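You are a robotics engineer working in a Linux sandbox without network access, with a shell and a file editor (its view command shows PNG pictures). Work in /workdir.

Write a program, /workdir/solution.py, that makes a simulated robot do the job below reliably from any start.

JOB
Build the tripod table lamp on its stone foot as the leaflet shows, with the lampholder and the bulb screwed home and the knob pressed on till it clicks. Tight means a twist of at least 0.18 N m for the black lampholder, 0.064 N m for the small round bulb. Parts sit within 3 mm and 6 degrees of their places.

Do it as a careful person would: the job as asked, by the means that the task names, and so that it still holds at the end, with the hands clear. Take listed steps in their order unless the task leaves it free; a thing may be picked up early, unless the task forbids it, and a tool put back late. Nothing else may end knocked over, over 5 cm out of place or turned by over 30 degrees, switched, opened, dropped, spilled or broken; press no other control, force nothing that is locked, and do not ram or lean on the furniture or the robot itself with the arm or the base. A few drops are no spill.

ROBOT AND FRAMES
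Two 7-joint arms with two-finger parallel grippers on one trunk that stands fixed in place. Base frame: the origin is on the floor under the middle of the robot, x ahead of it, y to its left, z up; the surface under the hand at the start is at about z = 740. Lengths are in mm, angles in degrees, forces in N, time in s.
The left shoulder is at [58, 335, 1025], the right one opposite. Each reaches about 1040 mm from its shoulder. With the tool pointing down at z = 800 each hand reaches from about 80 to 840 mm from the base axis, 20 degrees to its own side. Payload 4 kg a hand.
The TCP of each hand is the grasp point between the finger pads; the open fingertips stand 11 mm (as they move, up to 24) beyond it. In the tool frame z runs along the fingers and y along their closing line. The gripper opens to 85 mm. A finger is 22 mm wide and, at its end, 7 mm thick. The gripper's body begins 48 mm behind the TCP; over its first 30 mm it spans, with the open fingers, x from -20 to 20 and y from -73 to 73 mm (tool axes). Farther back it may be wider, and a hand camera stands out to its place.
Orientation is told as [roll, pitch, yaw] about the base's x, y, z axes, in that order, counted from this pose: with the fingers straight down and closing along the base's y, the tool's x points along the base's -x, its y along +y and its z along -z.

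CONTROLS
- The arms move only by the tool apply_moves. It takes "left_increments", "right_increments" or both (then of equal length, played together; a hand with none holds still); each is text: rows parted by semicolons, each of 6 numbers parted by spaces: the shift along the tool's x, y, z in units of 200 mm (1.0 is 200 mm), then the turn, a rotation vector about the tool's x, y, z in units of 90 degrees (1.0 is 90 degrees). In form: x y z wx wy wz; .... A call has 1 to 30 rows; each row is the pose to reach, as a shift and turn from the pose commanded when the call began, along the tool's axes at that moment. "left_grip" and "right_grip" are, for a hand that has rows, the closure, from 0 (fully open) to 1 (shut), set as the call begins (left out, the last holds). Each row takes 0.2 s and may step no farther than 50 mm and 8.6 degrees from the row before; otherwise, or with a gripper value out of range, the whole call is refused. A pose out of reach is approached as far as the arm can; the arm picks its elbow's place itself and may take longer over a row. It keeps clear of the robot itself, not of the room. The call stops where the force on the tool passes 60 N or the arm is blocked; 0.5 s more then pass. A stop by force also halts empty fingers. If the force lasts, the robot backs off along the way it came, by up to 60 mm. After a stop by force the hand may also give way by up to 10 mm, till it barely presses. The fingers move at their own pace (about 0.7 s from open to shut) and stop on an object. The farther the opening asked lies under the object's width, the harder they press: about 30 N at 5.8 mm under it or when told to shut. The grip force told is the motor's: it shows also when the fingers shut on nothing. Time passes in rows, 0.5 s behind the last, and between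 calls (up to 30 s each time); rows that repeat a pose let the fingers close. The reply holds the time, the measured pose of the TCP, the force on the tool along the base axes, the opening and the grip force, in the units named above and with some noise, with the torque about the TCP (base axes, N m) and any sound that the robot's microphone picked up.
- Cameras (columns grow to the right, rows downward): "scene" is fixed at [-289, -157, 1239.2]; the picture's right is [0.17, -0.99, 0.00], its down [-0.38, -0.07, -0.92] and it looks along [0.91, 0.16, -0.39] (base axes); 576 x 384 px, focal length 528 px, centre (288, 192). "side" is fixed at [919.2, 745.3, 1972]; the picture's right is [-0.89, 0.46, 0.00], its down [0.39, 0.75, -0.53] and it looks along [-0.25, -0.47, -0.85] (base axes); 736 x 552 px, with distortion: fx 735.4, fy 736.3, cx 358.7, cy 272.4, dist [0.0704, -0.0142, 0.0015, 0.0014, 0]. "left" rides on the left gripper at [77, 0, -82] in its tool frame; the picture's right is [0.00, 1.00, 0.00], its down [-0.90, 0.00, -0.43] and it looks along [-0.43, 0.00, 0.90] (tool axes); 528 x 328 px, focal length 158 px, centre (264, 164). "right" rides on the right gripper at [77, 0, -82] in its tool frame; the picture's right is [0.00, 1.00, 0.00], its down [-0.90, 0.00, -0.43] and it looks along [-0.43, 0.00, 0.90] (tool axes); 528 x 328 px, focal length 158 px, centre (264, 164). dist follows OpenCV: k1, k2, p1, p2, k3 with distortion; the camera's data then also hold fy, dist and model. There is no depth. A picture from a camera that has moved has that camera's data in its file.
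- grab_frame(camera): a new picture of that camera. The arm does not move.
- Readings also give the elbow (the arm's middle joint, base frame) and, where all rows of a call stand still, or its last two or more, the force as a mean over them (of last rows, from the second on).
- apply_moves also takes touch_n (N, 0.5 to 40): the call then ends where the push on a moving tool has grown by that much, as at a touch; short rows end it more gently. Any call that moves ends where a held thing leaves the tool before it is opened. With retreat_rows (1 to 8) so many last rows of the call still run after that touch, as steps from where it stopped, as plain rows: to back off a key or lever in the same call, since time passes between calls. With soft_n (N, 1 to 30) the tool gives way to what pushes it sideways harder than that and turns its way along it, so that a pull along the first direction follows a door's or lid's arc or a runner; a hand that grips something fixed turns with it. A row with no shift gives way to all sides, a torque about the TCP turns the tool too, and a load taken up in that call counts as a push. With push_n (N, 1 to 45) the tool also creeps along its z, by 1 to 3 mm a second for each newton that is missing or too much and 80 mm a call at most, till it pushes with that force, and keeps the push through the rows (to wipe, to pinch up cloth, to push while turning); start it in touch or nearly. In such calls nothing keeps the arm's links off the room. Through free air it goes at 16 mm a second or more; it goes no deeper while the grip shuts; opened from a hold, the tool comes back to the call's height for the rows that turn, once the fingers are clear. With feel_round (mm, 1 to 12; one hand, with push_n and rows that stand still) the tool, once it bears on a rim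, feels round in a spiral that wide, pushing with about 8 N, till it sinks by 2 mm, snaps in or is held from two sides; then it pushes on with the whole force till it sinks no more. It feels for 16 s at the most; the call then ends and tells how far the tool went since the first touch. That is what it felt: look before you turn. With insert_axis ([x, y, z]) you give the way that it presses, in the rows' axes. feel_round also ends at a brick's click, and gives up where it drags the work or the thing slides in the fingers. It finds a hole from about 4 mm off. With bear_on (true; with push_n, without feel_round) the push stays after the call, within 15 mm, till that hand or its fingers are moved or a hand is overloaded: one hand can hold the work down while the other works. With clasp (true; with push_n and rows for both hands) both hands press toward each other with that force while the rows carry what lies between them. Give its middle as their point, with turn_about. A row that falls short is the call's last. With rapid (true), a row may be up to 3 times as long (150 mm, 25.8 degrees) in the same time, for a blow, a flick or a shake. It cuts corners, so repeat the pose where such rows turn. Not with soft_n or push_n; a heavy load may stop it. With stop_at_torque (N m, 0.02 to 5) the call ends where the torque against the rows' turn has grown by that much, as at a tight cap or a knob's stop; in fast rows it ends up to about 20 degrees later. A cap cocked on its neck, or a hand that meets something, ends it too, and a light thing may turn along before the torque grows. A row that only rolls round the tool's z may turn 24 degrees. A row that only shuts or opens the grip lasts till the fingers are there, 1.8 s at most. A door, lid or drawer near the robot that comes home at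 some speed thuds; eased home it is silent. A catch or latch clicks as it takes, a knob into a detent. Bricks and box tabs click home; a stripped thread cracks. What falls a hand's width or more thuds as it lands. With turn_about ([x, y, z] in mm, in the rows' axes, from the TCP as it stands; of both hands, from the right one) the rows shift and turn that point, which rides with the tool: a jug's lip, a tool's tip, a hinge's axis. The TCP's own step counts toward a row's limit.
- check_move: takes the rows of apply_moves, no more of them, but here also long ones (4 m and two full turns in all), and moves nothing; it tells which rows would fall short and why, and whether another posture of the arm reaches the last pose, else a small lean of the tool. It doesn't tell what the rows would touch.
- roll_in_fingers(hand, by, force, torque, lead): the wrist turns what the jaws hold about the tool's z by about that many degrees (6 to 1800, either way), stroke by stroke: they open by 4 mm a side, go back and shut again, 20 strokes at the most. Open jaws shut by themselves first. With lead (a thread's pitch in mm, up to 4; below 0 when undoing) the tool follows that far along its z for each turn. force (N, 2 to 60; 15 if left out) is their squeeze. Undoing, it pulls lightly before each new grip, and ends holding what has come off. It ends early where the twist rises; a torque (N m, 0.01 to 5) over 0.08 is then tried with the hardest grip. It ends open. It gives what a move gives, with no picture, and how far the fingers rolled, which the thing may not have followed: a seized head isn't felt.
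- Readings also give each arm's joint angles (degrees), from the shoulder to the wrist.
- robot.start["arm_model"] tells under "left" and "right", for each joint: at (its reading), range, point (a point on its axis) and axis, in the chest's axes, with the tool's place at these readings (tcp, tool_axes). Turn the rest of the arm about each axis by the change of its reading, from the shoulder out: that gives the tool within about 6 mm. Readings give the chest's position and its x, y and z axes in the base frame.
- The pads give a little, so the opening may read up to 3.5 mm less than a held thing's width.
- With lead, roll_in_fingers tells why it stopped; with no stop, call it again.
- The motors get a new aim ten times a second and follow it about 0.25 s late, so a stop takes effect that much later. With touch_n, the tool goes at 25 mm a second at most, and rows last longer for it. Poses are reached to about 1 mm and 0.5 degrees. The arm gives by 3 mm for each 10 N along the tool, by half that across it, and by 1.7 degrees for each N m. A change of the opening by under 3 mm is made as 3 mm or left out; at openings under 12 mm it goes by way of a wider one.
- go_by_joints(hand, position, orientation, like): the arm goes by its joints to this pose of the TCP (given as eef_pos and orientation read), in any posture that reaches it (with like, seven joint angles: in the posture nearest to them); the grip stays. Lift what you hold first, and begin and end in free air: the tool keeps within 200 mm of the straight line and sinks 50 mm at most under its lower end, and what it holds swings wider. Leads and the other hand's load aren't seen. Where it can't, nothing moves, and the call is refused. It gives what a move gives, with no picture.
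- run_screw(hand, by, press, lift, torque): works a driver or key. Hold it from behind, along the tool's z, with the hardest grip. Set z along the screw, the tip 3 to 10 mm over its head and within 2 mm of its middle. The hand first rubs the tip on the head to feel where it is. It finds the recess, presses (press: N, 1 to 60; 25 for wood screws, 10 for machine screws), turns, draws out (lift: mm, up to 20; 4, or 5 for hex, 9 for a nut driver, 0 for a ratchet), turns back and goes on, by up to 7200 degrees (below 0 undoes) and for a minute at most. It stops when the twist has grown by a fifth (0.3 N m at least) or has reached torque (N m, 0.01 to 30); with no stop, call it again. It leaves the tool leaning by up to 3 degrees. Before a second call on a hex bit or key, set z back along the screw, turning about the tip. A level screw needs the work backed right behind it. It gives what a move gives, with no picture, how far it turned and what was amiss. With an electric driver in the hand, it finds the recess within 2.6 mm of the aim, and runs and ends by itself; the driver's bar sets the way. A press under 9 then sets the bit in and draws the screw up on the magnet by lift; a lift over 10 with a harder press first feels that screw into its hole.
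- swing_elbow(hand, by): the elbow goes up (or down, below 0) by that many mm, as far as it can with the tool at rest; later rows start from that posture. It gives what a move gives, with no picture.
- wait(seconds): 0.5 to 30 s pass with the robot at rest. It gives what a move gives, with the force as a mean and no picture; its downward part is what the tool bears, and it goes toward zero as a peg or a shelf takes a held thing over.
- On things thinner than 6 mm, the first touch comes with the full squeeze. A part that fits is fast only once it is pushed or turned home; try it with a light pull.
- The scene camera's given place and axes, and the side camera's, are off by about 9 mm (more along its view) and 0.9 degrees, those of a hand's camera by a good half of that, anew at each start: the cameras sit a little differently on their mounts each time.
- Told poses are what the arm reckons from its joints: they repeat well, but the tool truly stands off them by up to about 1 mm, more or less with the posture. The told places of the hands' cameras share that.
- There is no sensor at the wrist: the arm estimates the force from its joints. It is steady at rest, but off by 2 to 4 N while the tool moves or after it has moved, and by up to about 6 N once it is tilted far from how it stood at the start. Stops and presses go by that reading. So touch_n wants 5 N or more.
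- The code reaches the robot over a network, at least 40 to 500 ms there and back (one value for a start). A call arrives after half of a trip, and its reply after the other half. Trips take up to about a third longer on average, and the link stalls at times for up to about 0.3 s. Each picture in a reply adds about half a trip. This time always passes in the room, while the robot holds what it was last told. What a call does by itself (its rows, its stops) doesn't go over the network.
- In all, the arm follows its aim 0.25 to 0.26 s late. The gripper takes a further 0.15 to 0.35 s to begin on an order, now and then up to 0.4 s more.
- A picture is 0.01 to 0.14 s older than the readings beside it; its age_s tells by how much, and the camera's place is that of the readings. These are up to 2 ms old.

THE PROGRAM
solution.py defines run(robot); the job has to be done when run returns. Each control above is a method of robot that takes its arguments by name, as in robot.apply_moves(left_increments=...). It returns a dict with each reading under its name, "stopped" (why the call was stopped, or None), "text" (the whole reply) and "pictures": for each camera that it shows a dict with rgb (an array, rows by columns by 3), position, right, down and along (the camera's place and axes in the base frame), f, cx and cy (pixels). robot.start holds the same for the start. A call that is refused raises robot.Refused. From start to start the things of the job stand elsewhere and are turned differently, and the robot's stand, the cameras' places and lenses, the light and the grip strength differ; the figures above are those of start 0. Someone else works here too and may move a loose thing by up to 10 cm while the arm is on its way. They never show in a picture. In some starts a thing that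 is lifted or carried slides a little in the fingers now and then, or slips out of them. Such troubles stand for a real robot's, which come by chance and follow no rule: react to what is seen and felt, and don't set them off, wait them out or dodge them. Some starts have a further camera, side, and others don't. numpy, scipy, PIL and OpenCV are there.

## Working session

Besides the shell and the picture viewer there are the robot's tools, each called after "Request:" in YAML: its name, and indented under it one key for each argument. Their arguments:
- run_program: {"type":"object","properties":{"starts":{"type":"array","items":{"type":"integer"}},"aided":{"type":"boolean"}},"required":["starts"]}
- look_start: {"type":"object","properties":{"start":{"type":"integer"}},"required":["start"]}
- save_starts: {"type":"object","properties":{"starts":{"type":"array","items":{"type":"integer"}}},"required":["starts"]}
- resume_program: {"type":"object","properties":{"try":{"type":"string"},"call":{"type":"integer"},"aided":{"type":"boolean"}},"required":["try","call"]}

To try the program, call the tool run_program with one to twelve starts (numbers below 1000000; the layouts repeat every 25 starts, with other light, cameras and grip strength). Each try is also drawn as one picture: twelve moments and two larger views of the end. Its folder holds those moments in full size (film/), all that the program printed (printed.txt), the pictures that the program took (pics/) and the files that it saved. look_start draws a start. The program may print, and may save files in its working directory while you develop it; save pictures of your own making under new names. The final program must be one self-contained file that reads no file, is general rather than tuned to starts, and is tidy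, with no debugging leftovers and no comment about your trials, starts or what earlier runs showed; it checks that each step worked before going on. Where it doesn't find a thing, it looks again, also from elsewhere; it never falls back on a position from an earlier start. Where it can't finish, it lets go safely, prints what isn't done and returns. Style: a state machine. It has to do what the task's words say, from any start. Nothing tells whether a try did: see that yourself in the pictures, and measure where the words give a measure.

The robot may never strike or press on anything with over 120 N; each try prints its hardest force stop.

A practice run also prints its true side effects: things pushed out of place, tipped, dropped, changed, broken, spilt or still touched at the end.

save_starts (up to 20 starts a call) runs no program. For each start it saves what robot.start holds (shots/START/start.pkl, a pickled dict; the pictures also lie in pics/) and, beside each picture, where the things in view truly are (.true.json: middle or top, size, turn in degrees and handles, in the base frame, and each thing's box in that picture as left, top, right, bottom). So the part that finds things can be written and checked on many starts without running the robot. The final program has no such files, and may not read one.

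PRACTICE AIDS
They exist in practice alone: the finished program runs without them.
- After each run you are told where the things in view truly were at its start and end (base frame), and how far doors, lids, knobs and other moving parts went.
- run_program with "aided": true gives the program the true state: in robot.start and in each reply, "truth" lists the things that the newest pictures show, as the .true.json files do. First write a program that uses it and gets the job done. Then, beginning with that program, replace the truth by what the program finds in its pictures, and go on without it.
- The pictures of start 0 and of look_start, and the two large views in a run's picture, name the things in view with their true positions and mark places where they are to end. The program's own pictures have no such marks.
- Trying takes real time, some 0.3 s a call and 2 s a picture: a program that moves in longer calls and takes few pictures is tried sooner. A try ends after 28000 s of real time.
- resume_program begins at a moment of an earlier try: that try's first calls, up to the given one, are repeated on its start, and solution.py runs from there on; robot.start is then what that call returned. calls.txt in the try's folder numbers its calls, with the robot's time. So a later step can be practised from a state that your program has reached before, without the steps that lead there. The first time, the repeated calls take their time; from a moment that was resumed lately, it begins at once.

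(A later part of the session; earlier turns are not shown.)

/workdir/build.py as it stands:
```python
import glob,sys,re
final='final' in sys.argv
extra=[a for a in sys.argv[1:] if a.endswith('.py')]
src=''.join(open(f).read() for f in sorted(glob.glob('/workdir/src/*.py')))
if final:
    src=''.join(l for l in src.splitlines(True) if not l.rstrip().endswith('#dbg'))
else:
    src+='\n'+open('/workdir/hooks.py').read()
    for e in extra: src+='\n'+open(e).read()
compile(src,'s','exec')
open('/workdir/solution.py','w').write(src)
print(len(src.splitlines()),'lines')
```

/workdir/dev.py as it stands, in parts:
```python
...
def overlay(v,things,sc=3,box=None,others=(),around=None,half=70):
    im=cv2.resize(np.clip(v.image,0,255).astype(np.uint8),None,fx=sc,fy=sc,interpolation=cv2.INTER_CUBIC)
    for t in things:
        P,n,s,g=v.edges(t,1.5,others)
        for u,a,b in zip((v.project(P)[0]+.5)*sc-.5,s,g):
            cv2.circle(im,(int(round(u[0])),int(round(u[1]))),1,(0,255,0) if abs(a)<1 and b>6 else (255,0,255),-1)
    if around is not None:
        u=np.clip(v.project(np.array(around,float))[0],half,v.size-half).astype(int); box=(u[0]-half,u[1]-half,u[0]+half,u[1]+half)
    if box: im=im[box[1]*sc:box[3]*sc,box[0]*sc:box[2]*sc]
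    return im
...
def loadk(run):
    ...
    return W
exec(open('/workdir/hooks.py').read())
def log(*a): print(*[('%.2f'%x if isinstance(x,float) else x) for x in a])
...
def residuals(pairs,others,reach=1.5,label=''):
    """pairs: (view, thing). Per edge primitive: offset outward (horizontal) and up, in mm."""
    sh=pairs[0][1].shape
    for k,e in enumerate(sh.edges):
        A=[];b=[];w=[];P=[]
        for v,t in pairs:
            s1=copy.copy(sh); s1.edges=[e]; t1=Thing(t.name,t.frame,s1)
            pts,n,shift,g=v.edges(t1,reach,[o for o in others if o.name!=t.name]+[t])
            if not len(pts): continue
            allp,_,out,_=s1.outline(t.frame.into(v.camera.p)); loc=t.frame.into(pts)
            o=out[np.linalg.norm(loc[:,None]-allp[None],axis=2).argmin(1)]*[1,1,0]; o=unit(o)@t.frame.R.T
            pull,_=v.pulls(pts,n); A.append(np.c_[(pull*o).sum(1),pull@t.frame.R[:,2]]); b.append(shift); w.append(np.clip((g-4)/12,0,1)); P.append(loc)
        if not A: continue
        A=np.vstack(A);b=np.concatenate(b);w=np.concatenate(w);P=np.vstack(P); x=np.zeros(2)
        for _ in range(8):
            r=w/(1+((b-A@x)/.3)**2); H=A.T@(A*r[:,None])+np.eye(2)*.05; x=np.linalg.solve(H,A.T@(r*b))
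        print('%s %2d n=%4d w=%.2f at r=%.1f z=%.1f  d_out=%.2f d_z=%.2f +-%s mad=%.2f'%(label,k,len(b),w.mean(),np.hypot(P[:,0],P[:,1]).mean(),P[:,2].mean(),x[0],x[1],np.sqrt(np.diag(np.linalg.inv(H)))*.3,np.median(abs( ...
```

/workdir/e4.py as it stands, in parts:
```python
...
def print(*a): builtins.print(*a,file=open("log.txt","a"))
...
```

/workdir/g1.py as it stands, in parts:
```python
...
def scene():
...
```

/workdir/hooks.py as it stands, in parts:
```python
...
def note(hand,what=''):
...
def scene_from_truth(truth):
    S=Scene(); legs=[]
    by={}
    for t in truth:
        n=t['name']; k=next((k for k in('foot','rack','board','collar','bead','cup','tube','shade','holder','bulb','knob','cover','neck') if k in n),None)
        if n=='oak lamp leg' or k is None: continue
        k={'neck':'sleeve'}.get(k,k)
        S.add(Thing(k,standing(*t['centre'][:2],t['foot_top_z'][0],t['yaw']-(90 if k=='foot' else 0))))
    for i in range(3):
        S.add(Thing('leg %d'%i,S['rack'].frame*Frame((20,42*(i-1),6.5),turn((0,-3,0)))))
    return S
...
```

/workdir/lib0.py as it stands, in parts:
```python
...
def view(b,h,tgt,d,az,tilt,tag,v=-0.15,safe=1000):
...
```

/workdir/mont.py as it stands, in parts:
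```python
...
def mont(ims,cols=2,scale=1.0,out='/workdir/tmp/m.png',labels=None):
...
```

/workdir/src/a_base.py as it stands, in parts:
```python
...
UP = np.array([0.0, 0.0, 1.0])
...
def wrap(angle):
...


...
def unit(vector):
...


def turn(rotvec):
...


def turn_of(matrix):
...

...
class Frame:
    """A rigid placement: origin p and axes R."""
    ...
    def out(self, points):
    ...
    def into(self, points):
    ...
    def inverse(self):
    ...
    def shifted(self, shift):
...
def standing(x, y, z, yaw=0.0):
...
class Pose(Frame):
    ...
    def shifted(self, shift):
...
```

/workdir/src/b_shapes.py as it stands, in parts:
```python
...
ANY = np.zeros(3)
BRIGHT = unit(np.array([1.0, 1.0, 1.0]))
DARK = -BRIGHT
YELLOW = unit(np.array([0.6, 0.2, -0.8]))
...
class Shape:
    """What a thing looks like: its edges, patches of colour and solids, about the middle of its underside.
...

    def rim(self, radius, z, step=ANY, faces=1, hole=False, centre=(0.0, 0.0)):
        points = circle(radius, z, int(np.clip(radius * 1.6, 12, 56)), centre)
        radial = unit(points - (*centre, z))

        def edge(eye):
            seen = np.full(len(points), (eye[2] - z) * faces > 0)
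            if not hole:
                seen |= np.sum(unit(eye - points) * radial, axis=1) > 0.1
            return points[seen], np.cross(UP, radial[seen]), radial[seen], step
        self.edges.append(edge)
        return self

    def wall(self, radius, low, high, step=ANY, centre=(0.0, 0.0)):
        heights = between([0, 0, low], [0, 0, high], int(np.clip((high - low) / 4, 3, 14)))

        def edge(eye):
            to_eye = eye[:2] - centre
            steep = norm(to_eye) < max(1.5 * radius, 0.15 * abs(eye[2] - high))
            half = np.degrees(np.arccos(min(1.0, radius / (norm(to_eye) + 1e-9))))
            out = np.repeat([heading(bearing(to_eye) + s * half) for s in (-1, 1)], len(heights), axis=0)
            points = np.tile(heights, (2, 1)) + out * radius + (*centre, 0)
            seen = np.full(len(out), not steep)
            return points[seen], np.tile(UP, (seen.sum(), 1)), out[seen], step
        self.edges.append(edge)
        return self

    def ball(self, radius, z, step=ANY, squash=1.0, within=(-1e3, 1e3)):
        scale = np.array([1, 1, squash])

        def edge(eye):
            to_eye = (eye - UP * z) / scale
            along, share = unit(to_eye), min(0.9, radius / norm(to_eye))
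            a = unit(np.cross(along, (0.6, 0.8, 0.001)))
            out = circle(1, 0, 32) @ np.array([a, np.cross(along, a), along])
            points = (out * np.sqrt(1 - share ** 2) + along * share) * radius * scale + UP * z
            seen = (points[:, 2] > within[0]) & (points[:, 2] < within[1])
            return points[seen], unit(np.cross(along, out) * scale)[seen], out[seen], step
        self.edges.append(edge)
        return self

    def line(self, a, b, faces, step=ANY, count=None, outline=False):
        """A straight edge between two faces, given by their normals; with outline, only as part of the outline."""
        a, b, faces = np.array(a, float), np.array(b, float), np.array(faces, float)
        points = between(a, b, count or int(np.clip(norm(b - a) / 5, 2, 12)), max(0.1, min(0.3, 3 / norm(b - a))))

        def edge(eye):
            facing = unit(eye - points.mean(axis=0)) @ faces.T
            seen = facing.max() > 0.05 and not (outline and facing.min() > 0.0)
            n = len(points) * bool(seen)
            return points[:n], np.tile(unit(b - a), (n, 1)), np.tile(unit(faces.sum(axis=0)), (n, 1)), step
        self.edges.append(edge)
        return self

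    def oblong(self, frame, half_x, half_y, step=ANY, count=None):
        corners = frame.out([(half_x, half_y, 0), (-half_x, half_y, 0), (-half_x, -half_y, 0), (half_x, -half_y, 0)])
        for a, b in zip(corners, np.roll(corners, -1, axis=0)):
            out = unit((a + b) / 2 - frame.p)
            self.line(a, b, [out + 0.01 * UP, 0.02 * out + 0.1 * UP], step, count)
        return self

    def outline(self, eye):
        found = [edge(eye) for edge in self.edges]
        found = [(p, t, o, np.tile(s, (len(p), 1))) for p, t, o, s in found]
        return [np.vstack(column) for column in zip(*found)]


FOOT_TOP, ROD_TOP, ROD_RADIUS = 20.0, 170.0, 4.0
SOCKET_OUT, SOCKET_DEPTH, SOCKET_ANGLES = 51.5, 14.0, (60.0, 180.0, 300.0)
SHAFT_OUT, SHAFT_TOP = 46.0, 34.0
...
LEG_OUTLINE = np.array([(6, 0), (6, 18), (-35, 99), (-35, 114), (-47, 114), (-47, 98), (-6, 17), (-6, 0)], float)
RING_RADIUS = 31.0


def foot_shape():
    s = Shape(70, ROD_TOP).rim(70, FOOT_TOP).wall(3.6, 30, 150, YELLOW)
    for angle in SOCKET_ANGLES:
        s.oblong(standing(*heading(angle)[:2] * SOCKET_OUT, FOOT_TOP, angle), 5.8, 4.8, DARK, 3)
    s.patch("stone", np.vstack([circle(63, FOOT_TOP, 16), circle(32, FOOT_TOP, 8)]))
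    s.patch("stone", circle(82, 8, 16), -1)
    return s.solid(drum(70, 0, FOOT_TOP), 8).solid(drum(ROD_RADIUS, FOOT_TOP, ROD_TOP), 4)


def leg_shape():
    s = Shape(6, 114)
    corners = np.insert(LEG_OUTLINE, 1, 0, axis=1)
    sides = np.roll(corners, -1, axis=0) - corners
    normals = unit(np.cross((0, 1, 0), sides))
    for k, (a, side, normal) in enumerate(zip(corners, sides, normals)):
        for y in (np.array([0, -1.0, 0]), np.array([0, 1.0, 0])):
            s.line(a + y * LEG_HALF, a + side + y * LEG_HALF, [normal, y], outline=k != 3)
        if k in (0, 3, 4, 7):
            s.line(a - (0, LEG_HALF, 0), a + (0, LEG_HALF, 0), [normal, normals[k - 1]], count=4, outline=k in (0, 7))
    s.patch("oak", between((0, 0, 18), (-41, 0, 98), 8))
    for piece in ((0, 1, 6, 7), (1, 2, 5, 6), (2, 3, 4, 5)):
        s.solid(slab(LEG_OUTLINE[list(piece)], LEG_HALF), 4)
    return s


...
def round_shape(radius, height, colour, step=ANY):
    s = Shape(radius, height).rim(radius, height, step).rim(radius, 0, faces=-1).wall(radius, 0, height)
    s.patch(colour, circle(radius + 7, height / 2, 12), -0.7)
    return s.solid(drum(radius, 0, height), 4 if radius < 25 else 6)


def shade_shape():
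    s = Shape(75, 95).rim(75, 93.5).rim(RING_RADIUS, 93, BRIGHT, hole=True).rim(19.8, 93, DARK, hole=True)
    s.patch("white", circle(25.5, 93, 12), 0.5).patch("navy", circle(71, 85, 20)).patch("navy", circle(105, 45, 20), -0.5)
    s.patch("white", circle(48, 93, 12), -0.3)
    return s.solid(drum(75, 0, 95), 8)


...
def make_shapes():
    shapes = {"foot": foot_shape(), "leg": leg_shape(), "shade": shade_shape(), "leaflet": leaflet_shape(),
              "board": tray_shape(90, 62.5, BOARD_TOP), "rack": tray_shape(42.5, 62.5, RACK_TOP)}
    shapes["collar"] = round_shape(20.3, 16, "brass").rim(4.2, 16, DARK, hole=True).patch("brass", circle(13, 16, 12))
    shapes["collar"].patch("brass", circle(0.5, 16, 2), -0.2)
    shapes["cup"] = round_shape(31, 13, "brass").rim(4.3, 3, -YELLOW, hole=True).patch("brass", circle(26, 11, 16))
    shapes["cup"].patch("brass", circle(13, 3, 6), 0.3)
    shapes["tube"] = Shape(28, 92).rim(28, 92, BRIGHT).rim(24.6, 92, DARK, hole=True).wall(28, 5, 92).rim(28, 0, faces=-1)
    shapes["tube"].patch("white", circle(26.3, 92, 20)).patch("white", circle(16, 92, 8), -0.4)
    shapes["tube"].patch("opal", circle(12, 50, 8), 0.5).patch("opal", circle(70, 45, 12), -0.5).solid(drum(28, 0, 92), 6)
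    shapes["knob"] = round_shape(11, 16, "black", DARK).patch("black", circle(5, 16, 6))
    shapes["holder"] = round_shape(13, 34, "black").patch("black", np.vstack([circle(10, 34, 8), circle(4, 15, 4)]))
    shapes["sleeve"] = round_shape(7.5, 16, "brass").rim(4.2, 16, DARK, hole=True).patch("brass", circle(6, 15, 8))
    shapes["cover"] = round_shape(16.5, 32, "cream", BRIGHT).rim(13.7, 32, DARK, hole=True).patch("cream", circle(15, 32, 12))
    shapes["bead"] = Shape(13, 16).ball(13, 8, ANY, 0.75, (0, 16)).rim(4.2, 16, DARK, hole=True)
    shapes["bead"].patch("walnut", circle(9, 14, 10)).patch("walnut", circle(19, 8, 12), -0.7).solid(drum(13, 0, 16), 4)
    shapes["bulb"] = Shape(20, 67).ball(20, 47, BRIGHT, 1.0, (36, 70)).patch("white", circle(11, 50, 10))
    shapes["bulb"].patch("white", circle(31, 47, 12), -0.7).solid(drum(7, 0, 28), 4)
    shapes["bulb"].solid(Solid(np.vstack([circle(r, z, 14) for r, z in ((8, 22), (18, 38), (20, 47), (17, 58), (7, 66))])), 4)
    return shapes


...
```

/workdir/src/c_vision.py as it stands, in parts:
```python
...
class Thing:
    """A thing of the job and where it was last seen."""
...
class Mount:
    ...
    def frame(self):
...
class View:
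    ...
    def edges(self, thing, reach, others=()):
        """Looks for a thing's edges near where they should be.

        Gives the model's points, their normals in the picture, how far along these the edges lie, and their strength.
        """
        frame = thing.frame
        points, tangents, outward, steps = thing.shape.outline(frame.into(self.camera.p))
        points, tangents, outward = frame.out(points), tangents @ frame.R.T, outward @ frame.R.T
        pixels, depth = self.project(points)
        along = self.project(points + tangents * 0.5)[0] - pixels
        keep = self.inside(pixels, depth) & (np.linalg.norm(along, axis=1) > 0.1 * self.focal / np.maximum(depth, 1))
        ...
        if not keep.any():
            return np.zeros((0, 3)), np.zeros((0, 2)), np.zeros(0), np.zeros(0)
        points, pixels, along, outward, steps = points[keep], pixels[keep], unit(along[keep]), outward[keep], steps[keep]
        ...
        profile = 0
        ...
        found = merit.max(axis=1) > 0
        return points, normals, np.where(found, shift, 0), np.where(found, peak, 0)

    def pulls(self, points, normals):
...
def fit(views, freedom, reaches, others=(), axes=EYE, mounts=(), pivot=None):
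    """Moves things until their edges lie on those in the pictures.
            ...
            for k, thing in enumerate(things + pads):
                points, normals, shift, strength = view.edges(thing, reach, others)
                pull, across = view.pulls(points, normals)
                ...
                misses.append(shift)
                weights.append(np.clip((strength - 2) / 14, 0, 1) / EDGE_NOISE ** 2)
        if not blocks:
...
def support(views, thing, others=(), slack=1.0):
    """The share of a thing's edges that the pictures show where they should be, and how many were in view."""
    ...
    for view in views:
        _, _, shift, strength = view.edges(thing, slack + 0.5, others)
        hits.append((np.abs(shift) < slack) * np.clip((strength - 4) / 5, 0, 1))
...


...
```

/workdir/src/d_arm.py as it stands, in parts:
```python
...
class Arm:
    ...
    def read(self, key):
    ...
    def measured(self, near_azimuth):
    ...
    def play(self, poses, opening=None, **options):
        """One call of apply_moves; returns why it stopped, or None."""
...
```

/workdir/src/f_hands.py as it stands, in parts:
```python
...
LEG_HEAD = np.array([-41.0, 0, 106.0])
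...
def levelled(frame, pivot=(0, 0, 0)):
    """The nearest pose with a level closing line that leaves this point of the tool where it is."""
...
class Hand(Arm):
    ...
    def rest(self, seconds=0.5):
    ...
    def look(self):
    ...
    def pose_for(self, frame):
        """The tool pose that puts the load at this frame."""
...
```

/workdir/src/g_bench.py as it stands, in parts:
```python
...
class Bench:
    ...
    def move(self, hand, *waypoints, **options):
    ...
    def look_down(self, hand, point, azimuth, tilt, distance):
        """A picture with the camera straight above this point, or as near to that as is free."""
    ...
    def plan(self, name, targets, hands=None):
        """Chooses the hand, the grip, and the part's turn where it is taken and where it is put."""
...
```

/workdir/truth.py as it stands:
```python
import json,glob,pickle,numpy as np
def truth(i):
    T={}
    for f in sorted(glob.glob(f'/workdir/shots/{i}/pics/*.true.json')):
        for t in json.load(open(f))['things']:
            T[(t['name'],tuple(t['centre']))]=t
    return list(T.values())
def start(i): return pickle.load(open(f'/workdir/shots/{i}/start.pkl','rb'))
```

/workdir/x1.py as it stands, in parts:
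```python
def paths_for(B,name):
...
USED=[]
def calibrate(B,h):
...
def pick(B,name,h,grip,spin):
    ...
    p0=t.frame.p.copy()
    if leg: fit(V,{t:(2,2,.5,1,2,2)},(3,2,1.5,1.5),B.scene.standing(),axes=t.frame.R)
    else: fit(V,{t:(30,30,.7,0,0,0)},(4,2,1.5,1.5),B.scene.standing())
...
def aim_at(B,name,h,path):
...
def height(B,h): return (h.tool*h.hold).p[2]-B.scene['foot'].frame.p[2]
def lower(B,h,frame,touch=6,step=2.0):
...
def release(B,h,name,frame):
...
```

```bash
cd /workdir && python3 - <<'EOF'
s=open('src/b_shapes.py').read()
s=s.replace('''            seen = np.full(len(points), (eye[2] - z) * faces > 0)
            if not hole:
                seen |= np.sum(unit(eye - points) * radial, axis=1) > 0.1
''','''            seen = np.full(len(points), (eye[2] - z) * faces > 0)
            if not hole:
                toward = np.sum(unit(eye - points) * radial, axis=1)
                seen = seen & ((toward < 0.04) | (toward > 0.25)) if faces > 0 else toward > 0.04
''')
s=s.replace("FOOT_TOP, ROD_TOP, ROD_RADIUS = 20.0,","FOOT_TOP, ROD_TOP, ROD_RADIUS = 22.0,")
s=s.replace("SOCKET_OUT, SOCKET_DEPTH, SOCKET_ANGLES = 51.5,","SOCKET_OUT, SOCKET_DEPTH, SOCKET_ANGLES = 51.0,")
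s=s.replace("Shape(70, ROD_TOP).rim(70, FOOT_TOP).wall(3.6, 30, 150, YELLOW)","Shape(70, ROD_TOP).rim(69.5, FOOT_TOP - 1).rim(69.8, 0.5, faces=-1).wall(3.66, 30, 150, YELLOW)")
s=s.replace("5.8, 4.8, DARK, 3)","6.15, 5.15, DARK, 3)")
open('src/b_shapes.py','w').write(s)
EOF
cat > g8.py <<'EOF'
from dev import *
X=[]
for i in range(25):
    T=truth(i); r=[t for t in T if t['name']=='leg rack']
    if not r: continue
    F=standing(*r[0]['centre'][:2],740,r[0]['yaw'])
    for t in T:
        if t['name']=='oak lamp leg': p=F.into(t['centre']); X.append([p[0],abs(p[1]),p[2],t['tilt'],*t['foot_top_z'],wrap(t['yaw']-r[0]['yaw'])])
X=np.array(X); print(X.mean(0),X.std(0),X[X[:,1]>20,1].mean())
W=loadk('runs/012_start9'); S=scene_from_truth(truth(9)); T=S.standing()
m=W[8].mount
V=W[:8]+W[11:15]+W[17:19]+W[28:30]
for v in W: v.mount=m
fr={t:(.4,.4,0,0,0,.4 if t.name in('foot','board','rack') else 0) for t in T if not t.name.startswith('leg')}
fit(V,fr,(2,1.5,1.5),T,mounts=[m]); print(m.offset)
residuals([(v,S['foot']) for v in V],T)
Rk=S['rack'].frame
for i,vs in enumerate((W[:3]+W[6:9],W[:3]+W[6:11]+W[17:20],W[:3]+W[6:11]+W[17:22]+W[28:31])):
    t=S['leg %d'%i]; t.frame=Rk*Frame((20.85,42*(i-1),8.15),turn((0,-3,0)))
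    fit(vs,{t:(.3,.3,.3,1,1,1)},(2,1.5,1.5),T,axes=Rk.R); f=Rk.inverse()*t.frame; print(f.p,turn_of(f.R),f.out(LEG_HEAD),support(vs,t,T))
residuals([(v,t) for v in vs],T,2)
mont([overlay(W[i],T,6,around=S['leg 1'].frame.out((-25,0,70)),half=75) for i in (1,2,6,7)],2)
EOF
python3 g8.py
```

```text
[ -2.77  28.06  64.     3.   746.   862.     0.  ] [ 0.43 19.66  0.    0.    0.    0.    0.  ] 41.958426934939524
[-1.47  4.92 11.71 -0.21 -0.37  0.35 -0.27]
  0 n= 679 w=0.87 at r=69.5 z=21.0  d_out=-0.20 d_z=-1.48 +-[0.03 0.05] mad=0.38
  1 n= 151 w=1.00 at r=69.8 z=0.5  d_out=0.03 d_z=1.48 +-[0.09 0.16] mad=0.12
  2 n= 182 w=0.93 at r=3.7 z=86.8  d_out=0.01 d_z=-0.00 +-[0.02 1.34] mad=0.17
  3 n=  39 w=1.00 at r=51.3 z=22.0  d_out=-0.02 d_z=0.36 +-[0.08 0.23] mad=0.08
  4 n=  39 w=1.00 at r=44.9 z=22.0  d_out=-0.02 d_z=0.22 +-[0.07 0.16] mad=0.06
  5 n=  39 w=1.00 at r=51.3 z=22.0  d_out=-0.06 d_z=0.31 +-[0.09 0.22] mad=0.06
  6 n=  39 w=1.00 at r=57.2 z=22.0  d_out=-0.15 d_z=0.29 +-[0.07 0.16] mad=0.09
  7 n=  33 w=0.70 at r=51.3 z=22.0  d_out=-0.08 d_z=0.25 +-[0.11 0.25] mad=0.08
  8 n=  33 w=0.97 at r=44.9 z=22.0  d_out=-0.18 d_z=-0.63 +-[0.11 0.61] mad=0.13
  9 n=  36 w=1.00 at r=51.3 z=22.0  d_out=-0.15 d_z=0.25 +-[0.1  0.16] mad=0.09
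 10 n=  36 w=0.99 at r=57.2 z=22.0  d_out=0.02 d_z=0.30 +-[0.09 0.17] mad=0.19
 11 n=  39 w=1.00 at r=51.3 z=22.0  d_out=-0.00 d_z=0.35 +-[0.08 0.26] mad=0.11
 12 n=  42 w=1.00 at r=44.9 z=22.0  d_out=-0.07 d_z=0.44 +-[0.11 0.15] mad=0.11
 13 n=  39 w=0.87 at r=51.3 z=22.0  d_out=-0.10 d_z=0.18 +-[0.08 0.15] mad=0.09
 14 n=  27 w=0.82 at r=57.2 z=22.0  d_out=-0.02 d_z=0.49 +-[0.17 0.48] mad=0.03
[ 20.56 -41.94   7.8 ] [-0.03 -2.86 -0.34] [-25.68 -41.63 111.62] (0.7779578564084809, 145)
[20.72  0.15  7.54] [-0.1  -2.84  0.18] [-25.49   0.2  111.38] (0.8031864608271738, 356)
[20.93 42.16  7.5 ] [-0.02 -2.88  0.08] [-25.35  42.13 111.3 ] (0.8131853118259619, 587)
  0 n=   6 w=0.41 at r=7.8 z=6.0  d_out=0.09 d_z=-0.00 +-[0.41 1.34] mad=0.68
  3 n=  41 w=0.98 at r=15.1 z=56.0  d_out=0.17 d_z=-1.18 +-[0.16 0.44] mad=0.08
  4 n=  75 w=0.90 at r=15.0 z=55.9  d_out=-0.16 d_z=-0.15 +-[0.13 0.31] mad=0.12
  5 n=  27 w=0.87 at r=35.4 z=106.5  d_out=0.01 d_z=0.00 +-[0.05 1.34] mad=0.19
  6 n=   3 w=1.00 at r=35.4 z=106.5  d_out=-0.15 d_z=-0.00 +-[0.18 1.34] mad=0.05
  7 n=  28 w=0.99 at r=41.3 z=114.0  d_out=-0.01 d_z=-0.05 +-[0.06 0.09] mad=0.11
  8 n=  28 w=0.90 at r=41.3 z=114.0  d_out=-0.09 d_z=0.05 +-[0.08 0.12] mad=0.26
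  9 n=  56 w=0.98 at r=35.0 z=114.0  d_out=-0.20 d_z=0.34 +-[0.09 0.18] mad=0.44
 10 n=  12 w=1.00 at r=47.3 z=106.0  d_out=-0.01 d_z=-0.00 +-[0.08 1.34] mad=0.21
 11 n=  34 w=1.00 at r=47.3 z=105.9  d_out=0.01 d_z=0.00 +-[0.04 1.34] mad=0.14
 12 n=  56 w=0.85 at r=47.0 z=114.0  d_out=-0.36 d_z=-1.07 +-[0.07 0.2 ] mad=0.37
 13 n=  94 w=0.89 at r=29.7 z=62.8  d_out=-0.19 d_z=-0.13 +-[0.15 0.33] mad=0.11
 14 n=  32 w=0.63 at r=25.6 z=54.6  d_out=0.07 d_z=-0.05 +-[0.48 1.26] mad=0.13
 16 n=  11 w=0.13 at r=7.8 z=7.5  d_out=-0.21 d_z=-0.00 +-[0.51 1.34] mad=0.08
 17 n=   6 w=0.51 at r=5.8 z=-0.0  d_out=-1.69 d_z=0.51 +-[0.45 1.3 ] mad=0.63
 18 n=   6 w=0.28 at r=5.8 z=0.0  d_out=-0.28 d_z=0.16 +-[0.84 1.18] mad=0.37
 19 n=  12 w=0.11 at r=6.2 z=-0.0  d_out=-1.03 d_z=0.33 +-[0.77 1.3 ] mad=1.24
```

View /workdir/tmp/m.png

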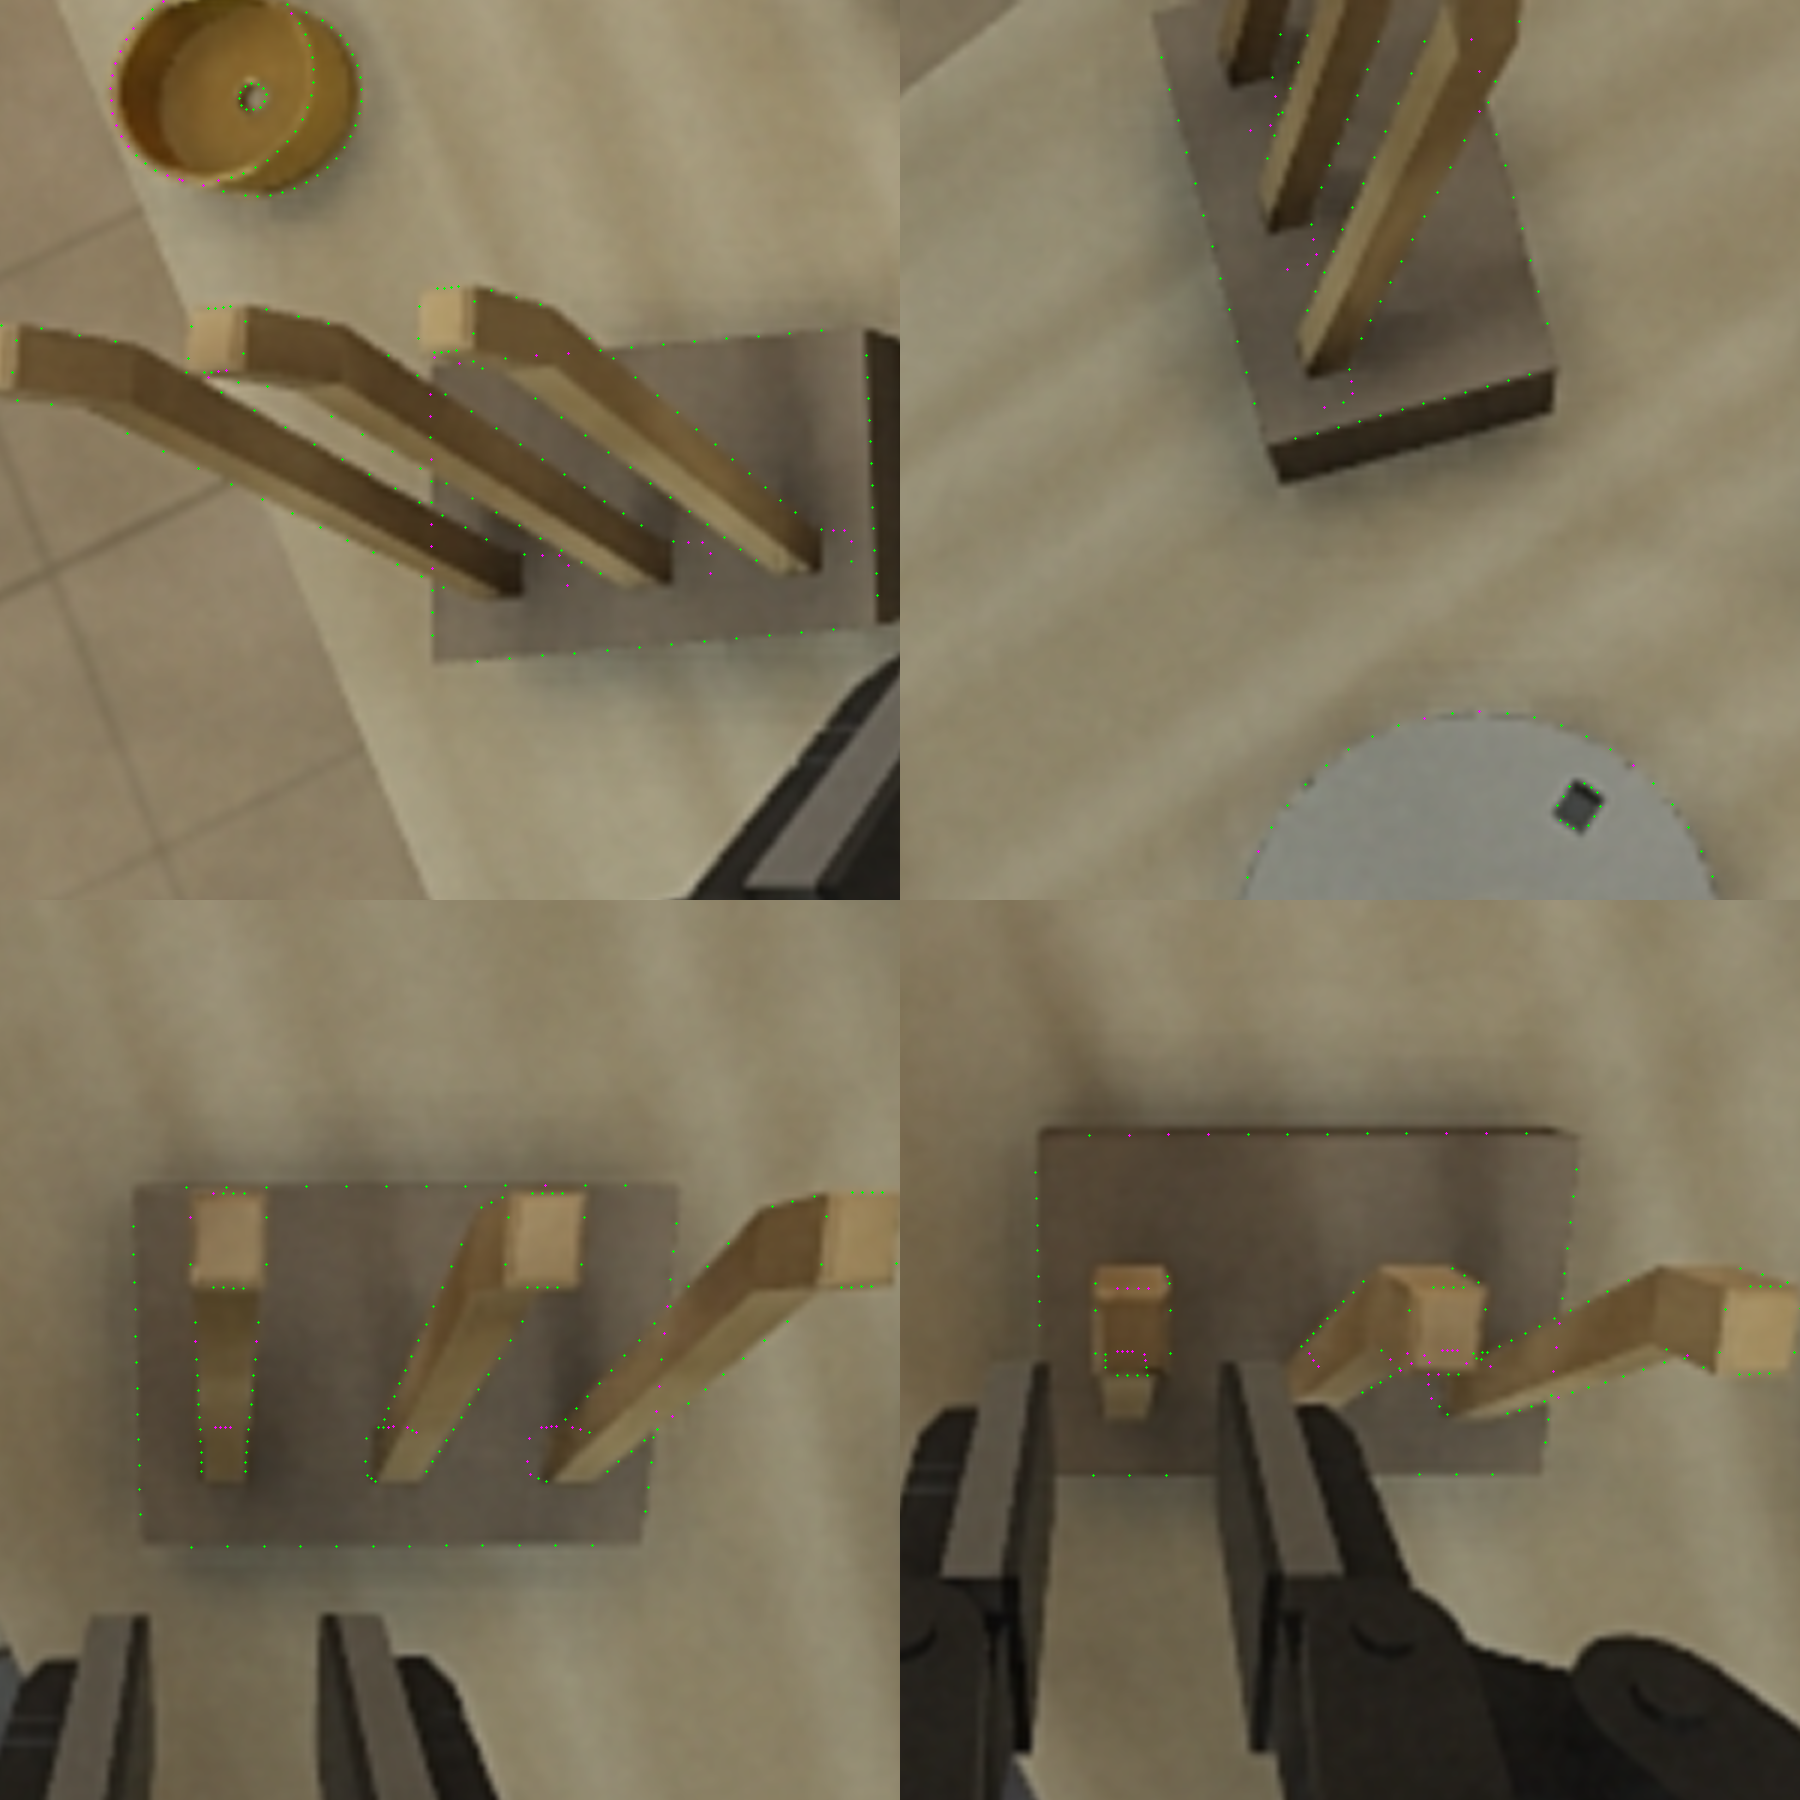

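```bash
cd /workdir && python3 - <<'EOF'
s=open('src/b_shapes.py').read()
# weights
s=s.replace("self.edges.append(edge)","self.edges.append((edge, weight))")
s=s.replace("hole=False, centre=(0.0, 0.0)):","hole=False, centre=(0.0, 0.0), weight=1.0):")
s=s.replace("def wall(self, radius, low, high, step=ANY, centre=(0.0, 0.0)):","def wall(self, radius, low, high, step=ANY, centre=(0.0, 0.0), weight=1.0):")
s=s.replace("within=(-1e3, 1e3)):","within=(-1e3, 1e3), weight=1.0):")
s=s.replace("count=None, outline=False):","count=None, outline=False, weight=1.0):")
s=s.replace("def oblong(self, frame, half_x, half_y, step=ANY, count=None):","def oblong(self, frame, half_x, half_y, step=ANY, count=None, weight=1.0):")
s=s.replace("0.02 * out + 0.1 * UP], step, count)","0.02 * out + 0.1 * UP], step, count, weight=weight)")
s=s.replace('''        found = [edge(eye) for edge in self.edges]
        found = [(p, t, o, np.tile(s, (len(p), 1))) for p, t, o, s in found]
        return [np.vstack(column) for column in zip(*found)]''','''        found = [(*edge(eye), weight) for edge, weight in self.edges]
        found = [(p, t, o, np.tile(s, (len(p), 1)), np.full(len(p), w)) for p, t, o, s, w in found]
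        return [np.concatenate(column) for column in zip(*found)]''')
s=s.replace("Shape(70, ROD_TOP).rim(69.5, FOOT_TOP - 1).rim(69.8, 0.5, faces=-1).wall(3.66, 30, 150, YELLOW)","Shape(70, ROD_TOP).rim(69.5, FOOT_TOP - 2, weight=0.25).rim(69.8, 1.8, faces=-1, weight=0.25).wall(3.66, 30, 150, YELLOW)")
s=s.replace("6.15, 5.15, DARK, 3)","6.1, 5.1, DARK, 3, 2.0)")
s=s.replace('''    for k, (a, side, normal) in enumerate(zip(corners, sides, normals)):
        for y''','''    for k in range(1, 6):
        a, side, normal = corners[k], sides[k], normals[k]
        for y''')
s=s.replace("if k in (0, 3, 4, 7):","if k in (3, 4):").replace("count=4, outline=k in (0, 7))","count=4, weight=0.5)")
s=s.replace("RING_RADIUS = 31.0\n","RING_RADIUS = 31.0\nRACK_SLOTS = [Frame((20.8, y, 7.8), turn((0, -2.87, 0))) for y in (-42, 0, 42)]\n")
s=s.replace('round_shape(20.3, 16, "brass").rim(4.2, 16, DARK, hole=True)','round_shape(20.3, 15.7, "brass").rim(4.45, 15.6, DARK, hole=True)')
s=s.replace('round_shape(31, 13, "brass").rim(4.3, 3, -YELLOW, hole=True)','round_shape(30.9, 12.1, "brass").rim(4.7, 2.4, -YELLOW, hole=True)')
s=s.replace('.rim(28, 92, BRIGHT).rim(24.6, 92, DARK, hole=True)','.rim(28, 91.7, BRIGHT).rim(25, 91.7, DARK, hole=True)')
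s=s.replace('round_shape(11, 16, "black", DARK)','round_shape(10.9, 14.2, "black", DARK)')
s=s.replace('round_shape(13, 34, "black")','round_shape(12.7, 34, "black")')
s=s.replace('round_shape(7.5, 16, "brass").rim(4.2, 16,','round_shape(7.2, 15.7, "brass").rim(4.5, 16,')
s=s.replace('.ball(13, 8, ANY, 0.75, (0, 16)).rim(4.2, 16,','.ball(12.9, 8.4, ANY, 0.75, (0, 16)).rim(4.5, 16,')
s=s.replace('.rim(75, 93.5)','.rim(74.6, 94.2, weight=0.4)')
s=s.replace(".rim(radius, 0, faces=-1).wall(radius, 0, height)",".rim(radius, 0.5, faces=-1).wall(radius, 0, height)")
open('src/b_shapes.py','w').write(s)
s=open('src/c_vision.py').read()
s=s.replace("points, tangents, outward, steps = thing.shape.outline","points, tangents, outward, steps, weights = thing.shape.outline")
s=s.replace("return np.zeros((0, 3)), np.zeros((0, 2)), np.zeros(0), np.zeros(0)","return np.zeros((0, 3)), np.zeros((0, 2)), np.zeros(0), np.zeros(0), np.zeros(0)")
s=s.replace("np.where(found, peak, 0)\n","np.where(found, peak, 0), weights[keep]\n")
s=s.replace("how far along these the edges lie, and their strength.","how far along these the edges lie, their strength and weight.")
s=s.replace("points, normals, shift, strength = view.edges(thing, reach, others)","points, normals, shift, strength, trust = view.edges(thing, reach, others)")
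s=s.replace("weights.append(np.clip((strength - 2) / 14, 0, 1) /","weights.append(trust * np.clip((strength - 2) / 14, 0, 1) /")
s=s.replace("_, _, shift, strength = view.edges(","_, _, shift, strength, _ = view.edges(")
open('src/c_vision.py','w').write(s)
s=open('dev.py').read()
s=s.replace("P,n,s,g=v.edges(","P,n,s,g,_=v.edges(").replace("pts,n,shift,g=v.edges(","pts,n,shift,g,_=v.edges(").replace("allp,_,out,_=s1","allp,_,out,_,_=s1")
open('dev.py','w').write(s)
s=open('hooks.py').read()
s=s.replace("S['rack'].frame*Frame((20,42*(i-1),6.5),turn((0,-3,0)))","S['rack'].frame*RACK_SLOTS[i]")
s+='''
def start_no():
    try: return int(os.getcwd().split('start')[-1])
    except Exception: return 0
'''
open('hooks.py','w').write(s)
s=open('x1.py').read()
s=s.replace("if leg: fit(V,{t:(2,2,.5,1,2,2)},(3,2,1.5,1.5),B.scene.standing(),axes=t.frame.R)","""if leg:
        Rk=B.scene['rack']; fit(V,{Rk:(30,30,.7,0,0,30)},(3,2,1.5,1.5),B.scene.standing()); t.frame=Rk.frame*RACK_SLOTS[int(name[-1])]
        t2=Thing(name,t.frame); fit(V,{t2:(.2,.2,.3,1,1,1)},(2,1.5,1.5),[],axes=t.frame.R); f=t.frame.inverse()*t2.frame; log('leg vs rack',f.p,turn_of(f.R))""")
s+='''
def feel(B,h,width=3,push=8):
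    ax=h.aim.R.T@-UP
    h.play([h.aim]*2,push_n=push,feel_round=width,insert_axis=[float(x) for x in ax]); note(h,'feel %.1f'%height(B,h))
    log([l for l in h.reply['text'].splitlines() if not l.startswith(('left','right_','chest'))])
'''
open('x1.py','w').write(s)
EOF
cat > x2.py <<'EOF'
HAND=1
def job(B,h):
    calibrate(B,h)
    k=start_no()//25
    for name,off in zip(('leg 0','leg 1','leg 2'),[[(0,0),(0,0),(0,0)],[(1.5,0),(0,1.5),(-1.5,0)],[(-1.2,1.2),(2,-1),(1,1)]][k]):
        h,grip,spin,path=B.plan(name,paths_for(B,name),[h]); g=levelled(grip); log('plan',name,g.p,g.azimuth,g.tilt,spin,path[0].yaw)
        USED.append(min(SOCKET_ANGLES,key=lambda a:abs(wrap(a+B.scene['foot'].frame.yaw-path[0].yaw))))
        pick(B,name,h,grip,spin)
        path=aim_at(B,name,h,path); true=path[0]
        path=[f*Frame((*off,0),turn((0,0.8,0))) for f in path]
        B.move(h,h.pose_for(path[2]),h.pose_for(path[1]),step=10); h.rest(); note(h,'above')
        lower(B,h,path[0].shifted(-UP*3),step=1.5); log('off',true.into((h.tool*h.hold).p))
        if height(B,h)>14:
            feel(B,h); log('off',true.into((h.tool*h.hold).p)); h.rest(); note(h,'rest'); h.look()
            h.aim=h.measured(h.aim.azimuth)
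        release(B,h,name,true)
        B.move(h,h.aim.shifted(UP*30),step=8); h.look()
    B.look_down(h,B.scene['foot'].frame.p,0,25,300)
EOF
python3 build.py x1.py x2.py
```

```text
1230 lines
```

Request:
run_program:
  starts: [9,34,59]
  aided: true

```text
start 9: the program ran to its end; ended at 230 s after 151 calls; force stops 0; side effects: none; picture: runs/013_start9/film.png
truly, at the start (base frame, mm): stone lamp foot middle [641.0, -141.0, 825.0], turned 95.0 degrees; oak lamp leg middle [563.0, 107.0, 804.0], turned -157.0 degrees; oak lamp leg middle [579.0, 69.0, 804.0], turned -157.0 degrees; oak lamp leg middle [595.0, 30.0, 804.0], turned -157.0 degrees; brass leg collar middle [813.0, -47.0, 748.0], turned 53.0 degrees; walnut bead middle [350.0, -61.0, 766.0], turned -133.0 degrees; brass neck sleeve middle [309.0, -105.0, 766.0], turned -133.0 degrees; brass lamp cup middle [650.0, 247.0, 746.0], turned 12.0 degrees; cream cover sleeve middle [397.0, -104.0, 774.0], turned -133.0 degrees; opal diffuser tube middle [773.0, 69.0, 786.0], turned 82.0 degrees; navy lampshade middle [469.0, -283.0, 787.0], turned -24.0 degrees; black lampholder middle [356.0, -148.0, 775.0], turned -133.0 degrees; small round bulb middle [315.0, -192.0, 779.0], turned -133.0 degrees; black dimmer knob middle [268.0, -149.0, 766.0], turned -133.0 degrees; leg rack middle [577.0, 67.0, 751.0], turned -157.0 degrees; lamp fittings board middle [332.0, -127.0, 753.0], turned -133.0 degrees
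truly, at the end (base frame, mm): stone lamp foot middle [636.0, -141.0, 825.0], turned 95.0 degrees; oak lamp leg middle [606.0, -143.0, 805.0], turned -174.0 degrees; oak lamp leg middle [609.0, -182.0, 767.0], turned -62.0 degrees; oak lamp leg middle [652.0, -115.0, 808.0], turned 65.0 degrees; brass leg collar middle [813.0, -47.0, 748.0], turned 53.0 degrees; walnut bead middle [350.0, -61.0, 766.0], turned -133.0 degrees; brass neck sleeve middle [309.0, -105.0, 766.0], turned -133.0 degrees; brass lamp cup middle [650.0, 247.0, 746.0], turned 12.0 degrees; cream cover sleeve middle [397.0, -104.0, 774.0], turned -133.0 degrees; opal diffuser tube middle [773.0, 69.0, 786.0], turned 82.0 degrees; navy lampshade middle [469.0, -283.0, 787.0], turned -24.0 degrees; black lampholder middle [356.0, -148.0, 775.0], turned -133.0 degrees; small round bulb middle [315.0, -192.0, 779.0], turned -133.0 degrees; black dimmer knob middle [268.0, -149.0, 766.0], turned -133.0 degrees; leg rack middle [576.0, 67.0, 751.0], turned -157.0 degrees; lamp leaflet middle [880.0, -275.0, 873.0], turned -149.0 degrees

start 34: the program ran to its end; ended at 201 s after 144 calls; force stops 0; side effects: none; picture: runs/013_start34/film.png
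truly, at the start (base frame, mm): stone lamp foot middle [641.0, -141.0, 825.0], turned 95.0 degrees; oak lamp leg middle [563.0, 107.0, 804.0], turned -157.0 degrees; oak lamp leg middle [579.0, 69.0, 804.0], turned -157.0 degrees; oak lamp leg middle [595.0, 30.0, 804.0], turned -157.0 degrees; brass leg collar middle [813.0, -47.0, 748.0], turned 53.0 degrees; walnut bead middle [350.0, -61.0, 766.0], turned -133.0 degrees; brass neck sleeve middle [309.0, -105.0, 766.0], turned -133.0 degrees; brass lamp cup middle [650.0, 247.0, 746.0], turned 12.0 degrees; cream cover sleeve middle [397.0, -104.0, 774.0], turned -133.0 degrees; opal diffuser tube middle [773.0, 69.0, 786.0], turned 82.0 degrees; navy lampshade middle [469.0, -283.0, 787.0], turned -24.0 degrees; black lampholder middle [356.0, -148.0, 775.0], turned -133.0 degrees; small round bulb middle [315.0, -192.0, 779.0], turned -133.0 degrees; black dimmer knob middle [268.0, -149.0, 766.0], turned -133.0 degrees; lamp fittings board middle [332.0, -127.0, 753.0], turned -133.0 degrees; leg rack middle [577.0, 67.0, 751.0], turned -157.0 degrees
truly, at the end (base frame, mm): stone lamp foot middle [641.0, -141.0, 825.0], turned 95.0 degrees; oak lamp leg middle [610.0, -143.0, 805.0], turned -175.0 degrees; oak lamp leg middle [659.0, -165.0, 805.0], turned -56.0 degrees; oak lamp leg middle [654.0, -113.0, 805.0], turned 65.0 degrees; brass leg collar middle [813.0, -47.0, 748.0], turned 53.0 degrees; walnut bead middle [350.0, -61.0, 766.0], turned -133.0 degrees; brass neck sleeve middle [309.0, -105.0, 766.0], turned -133.0 degrees; brass lamp cup middle [650.0, 247.0, 746.0], turned 12.0 degrees; cream cover sleeve middle [397.0, -104.0, 774.0], turned -133.0 degrees; opal diffuser tube middle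 [773.0, 69.0, 786.0], turned 82.0 degrees; navy lampshade middle [469.0, -283.0, 787.0], turned -24.0 degrees; black lampholder middle [356.0, -148.0, 775.0], turned -133.0 degrees; small round bulb middle [315.0, -192.0, 779.0], turned -133.0 degrees; black dimmer knob middle [268.0, -149.0, 766.0], turned -133.0 degrees; leg rack middle [576.0, 67.0, 751.0], turned -157.0 degrees; lamp leaflet middle [880.0, -275.0, 873.0], turned -149.0 degrees

start 59: the program ran to its end; ended at 232 s after 148 calls; force stops 0; side effects: none; picture: runs/013_start59/film.png
truly, at the start (base frame, mm): stone lamp foot middle [641.0, -141.0, 825.0], turned 95.0 degrees; oak lamp leg middle [563.0, 107.0, 804.0], turned -157.0 degrees; oak lamp leg middle [579.0, 69.0, 804.0], turned -157.0 degrees; oak lamp leg middle [595.0, 30.0, 804.0], turned -157.0 degrees; brass leg collar middle [813.0, -47.0, 748.0], turned 53.0 degrees; walnut bead middle [350.0, -61.0, 766.0], turned -133.0 degrees; brass neck sleeve middle [309.0, -105.0, 766.0], turned -133.0 degrees; brass lamp cup middle [650.0, 247.0, 746.0], turned 12.0 degrees; cream cover sleeve middle [397.0, -104.0, 774.0], turned -133.0 degrees; opal diffuser tube middle [773.0, 69.0, 786.0], turned 82.0 degrees; navy lampshade middle [469.0, -283.0, 787.0], turned -24.0 degrees; black lampholder middle [356.0, -148.0, 775.0], turned -133.0 degrees; small round bulb middle [315.0, -192.0, 779.0], turned -133.0 degrees; black dimmer knob middle [268.0, -149.0, 766.0], turned -133.0 degrees; lamp fittings board middle [332.0, -127.0, 753.0], turned -133.0 degrees; leg rack middle [577.0, 67.0, 751.0], turned -157.0 degrees
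truly, at the end (base frame, mm): stone lamp foot middle [638.0, -144.0, 825.0], turned 95.0 degrees; oak lamp leg middle [608.0, -146.0, 805.0], turned -175.0 degrees; oak lamp leg middle [656.0, -168.0, 805.0], turned -55.0 degrees; oak lamp leg middle [651.0, -116.0, 805.0], turned 65.0 degrees; brass leg collar middle [813.0, -47.0, 748.0], turned 53.0 degrees; walnut bead middle [350.0, -61.0, 766.0], turned -133.0 degrees; brass neck sleeve middle [309.0, -105.0, 766.0], turned -133.0 degrees; brass lamp cup middle [650.0, 247.0, 746.0], turned 12.0 degrees; cream cover sleeve middle [397.0, -104.0, 774.0], turned -133.0 degrees; opal diffuser tube middle [773.0, 69.0, 786.0], turned 82.0 degrees; navy lampshade middle [469.0, -283.0, 787.0], turned -24.0 degrees; black lampholder middle [356.0, -148.0, 775.0], turned -133.0 degrees; small round bulb middle [315.0, -192.0, 779.0], turned -133.0 degrees; black dimmer knob middle [268.0, -149.0, 766.0], turned -133.0 degrees; leg rack middle [576.0, 67.0, 751.0], turned -157.0 degrees; lamp leaflet middle [880.0, -275.0, 873.0], turned -149.0 degrees
```

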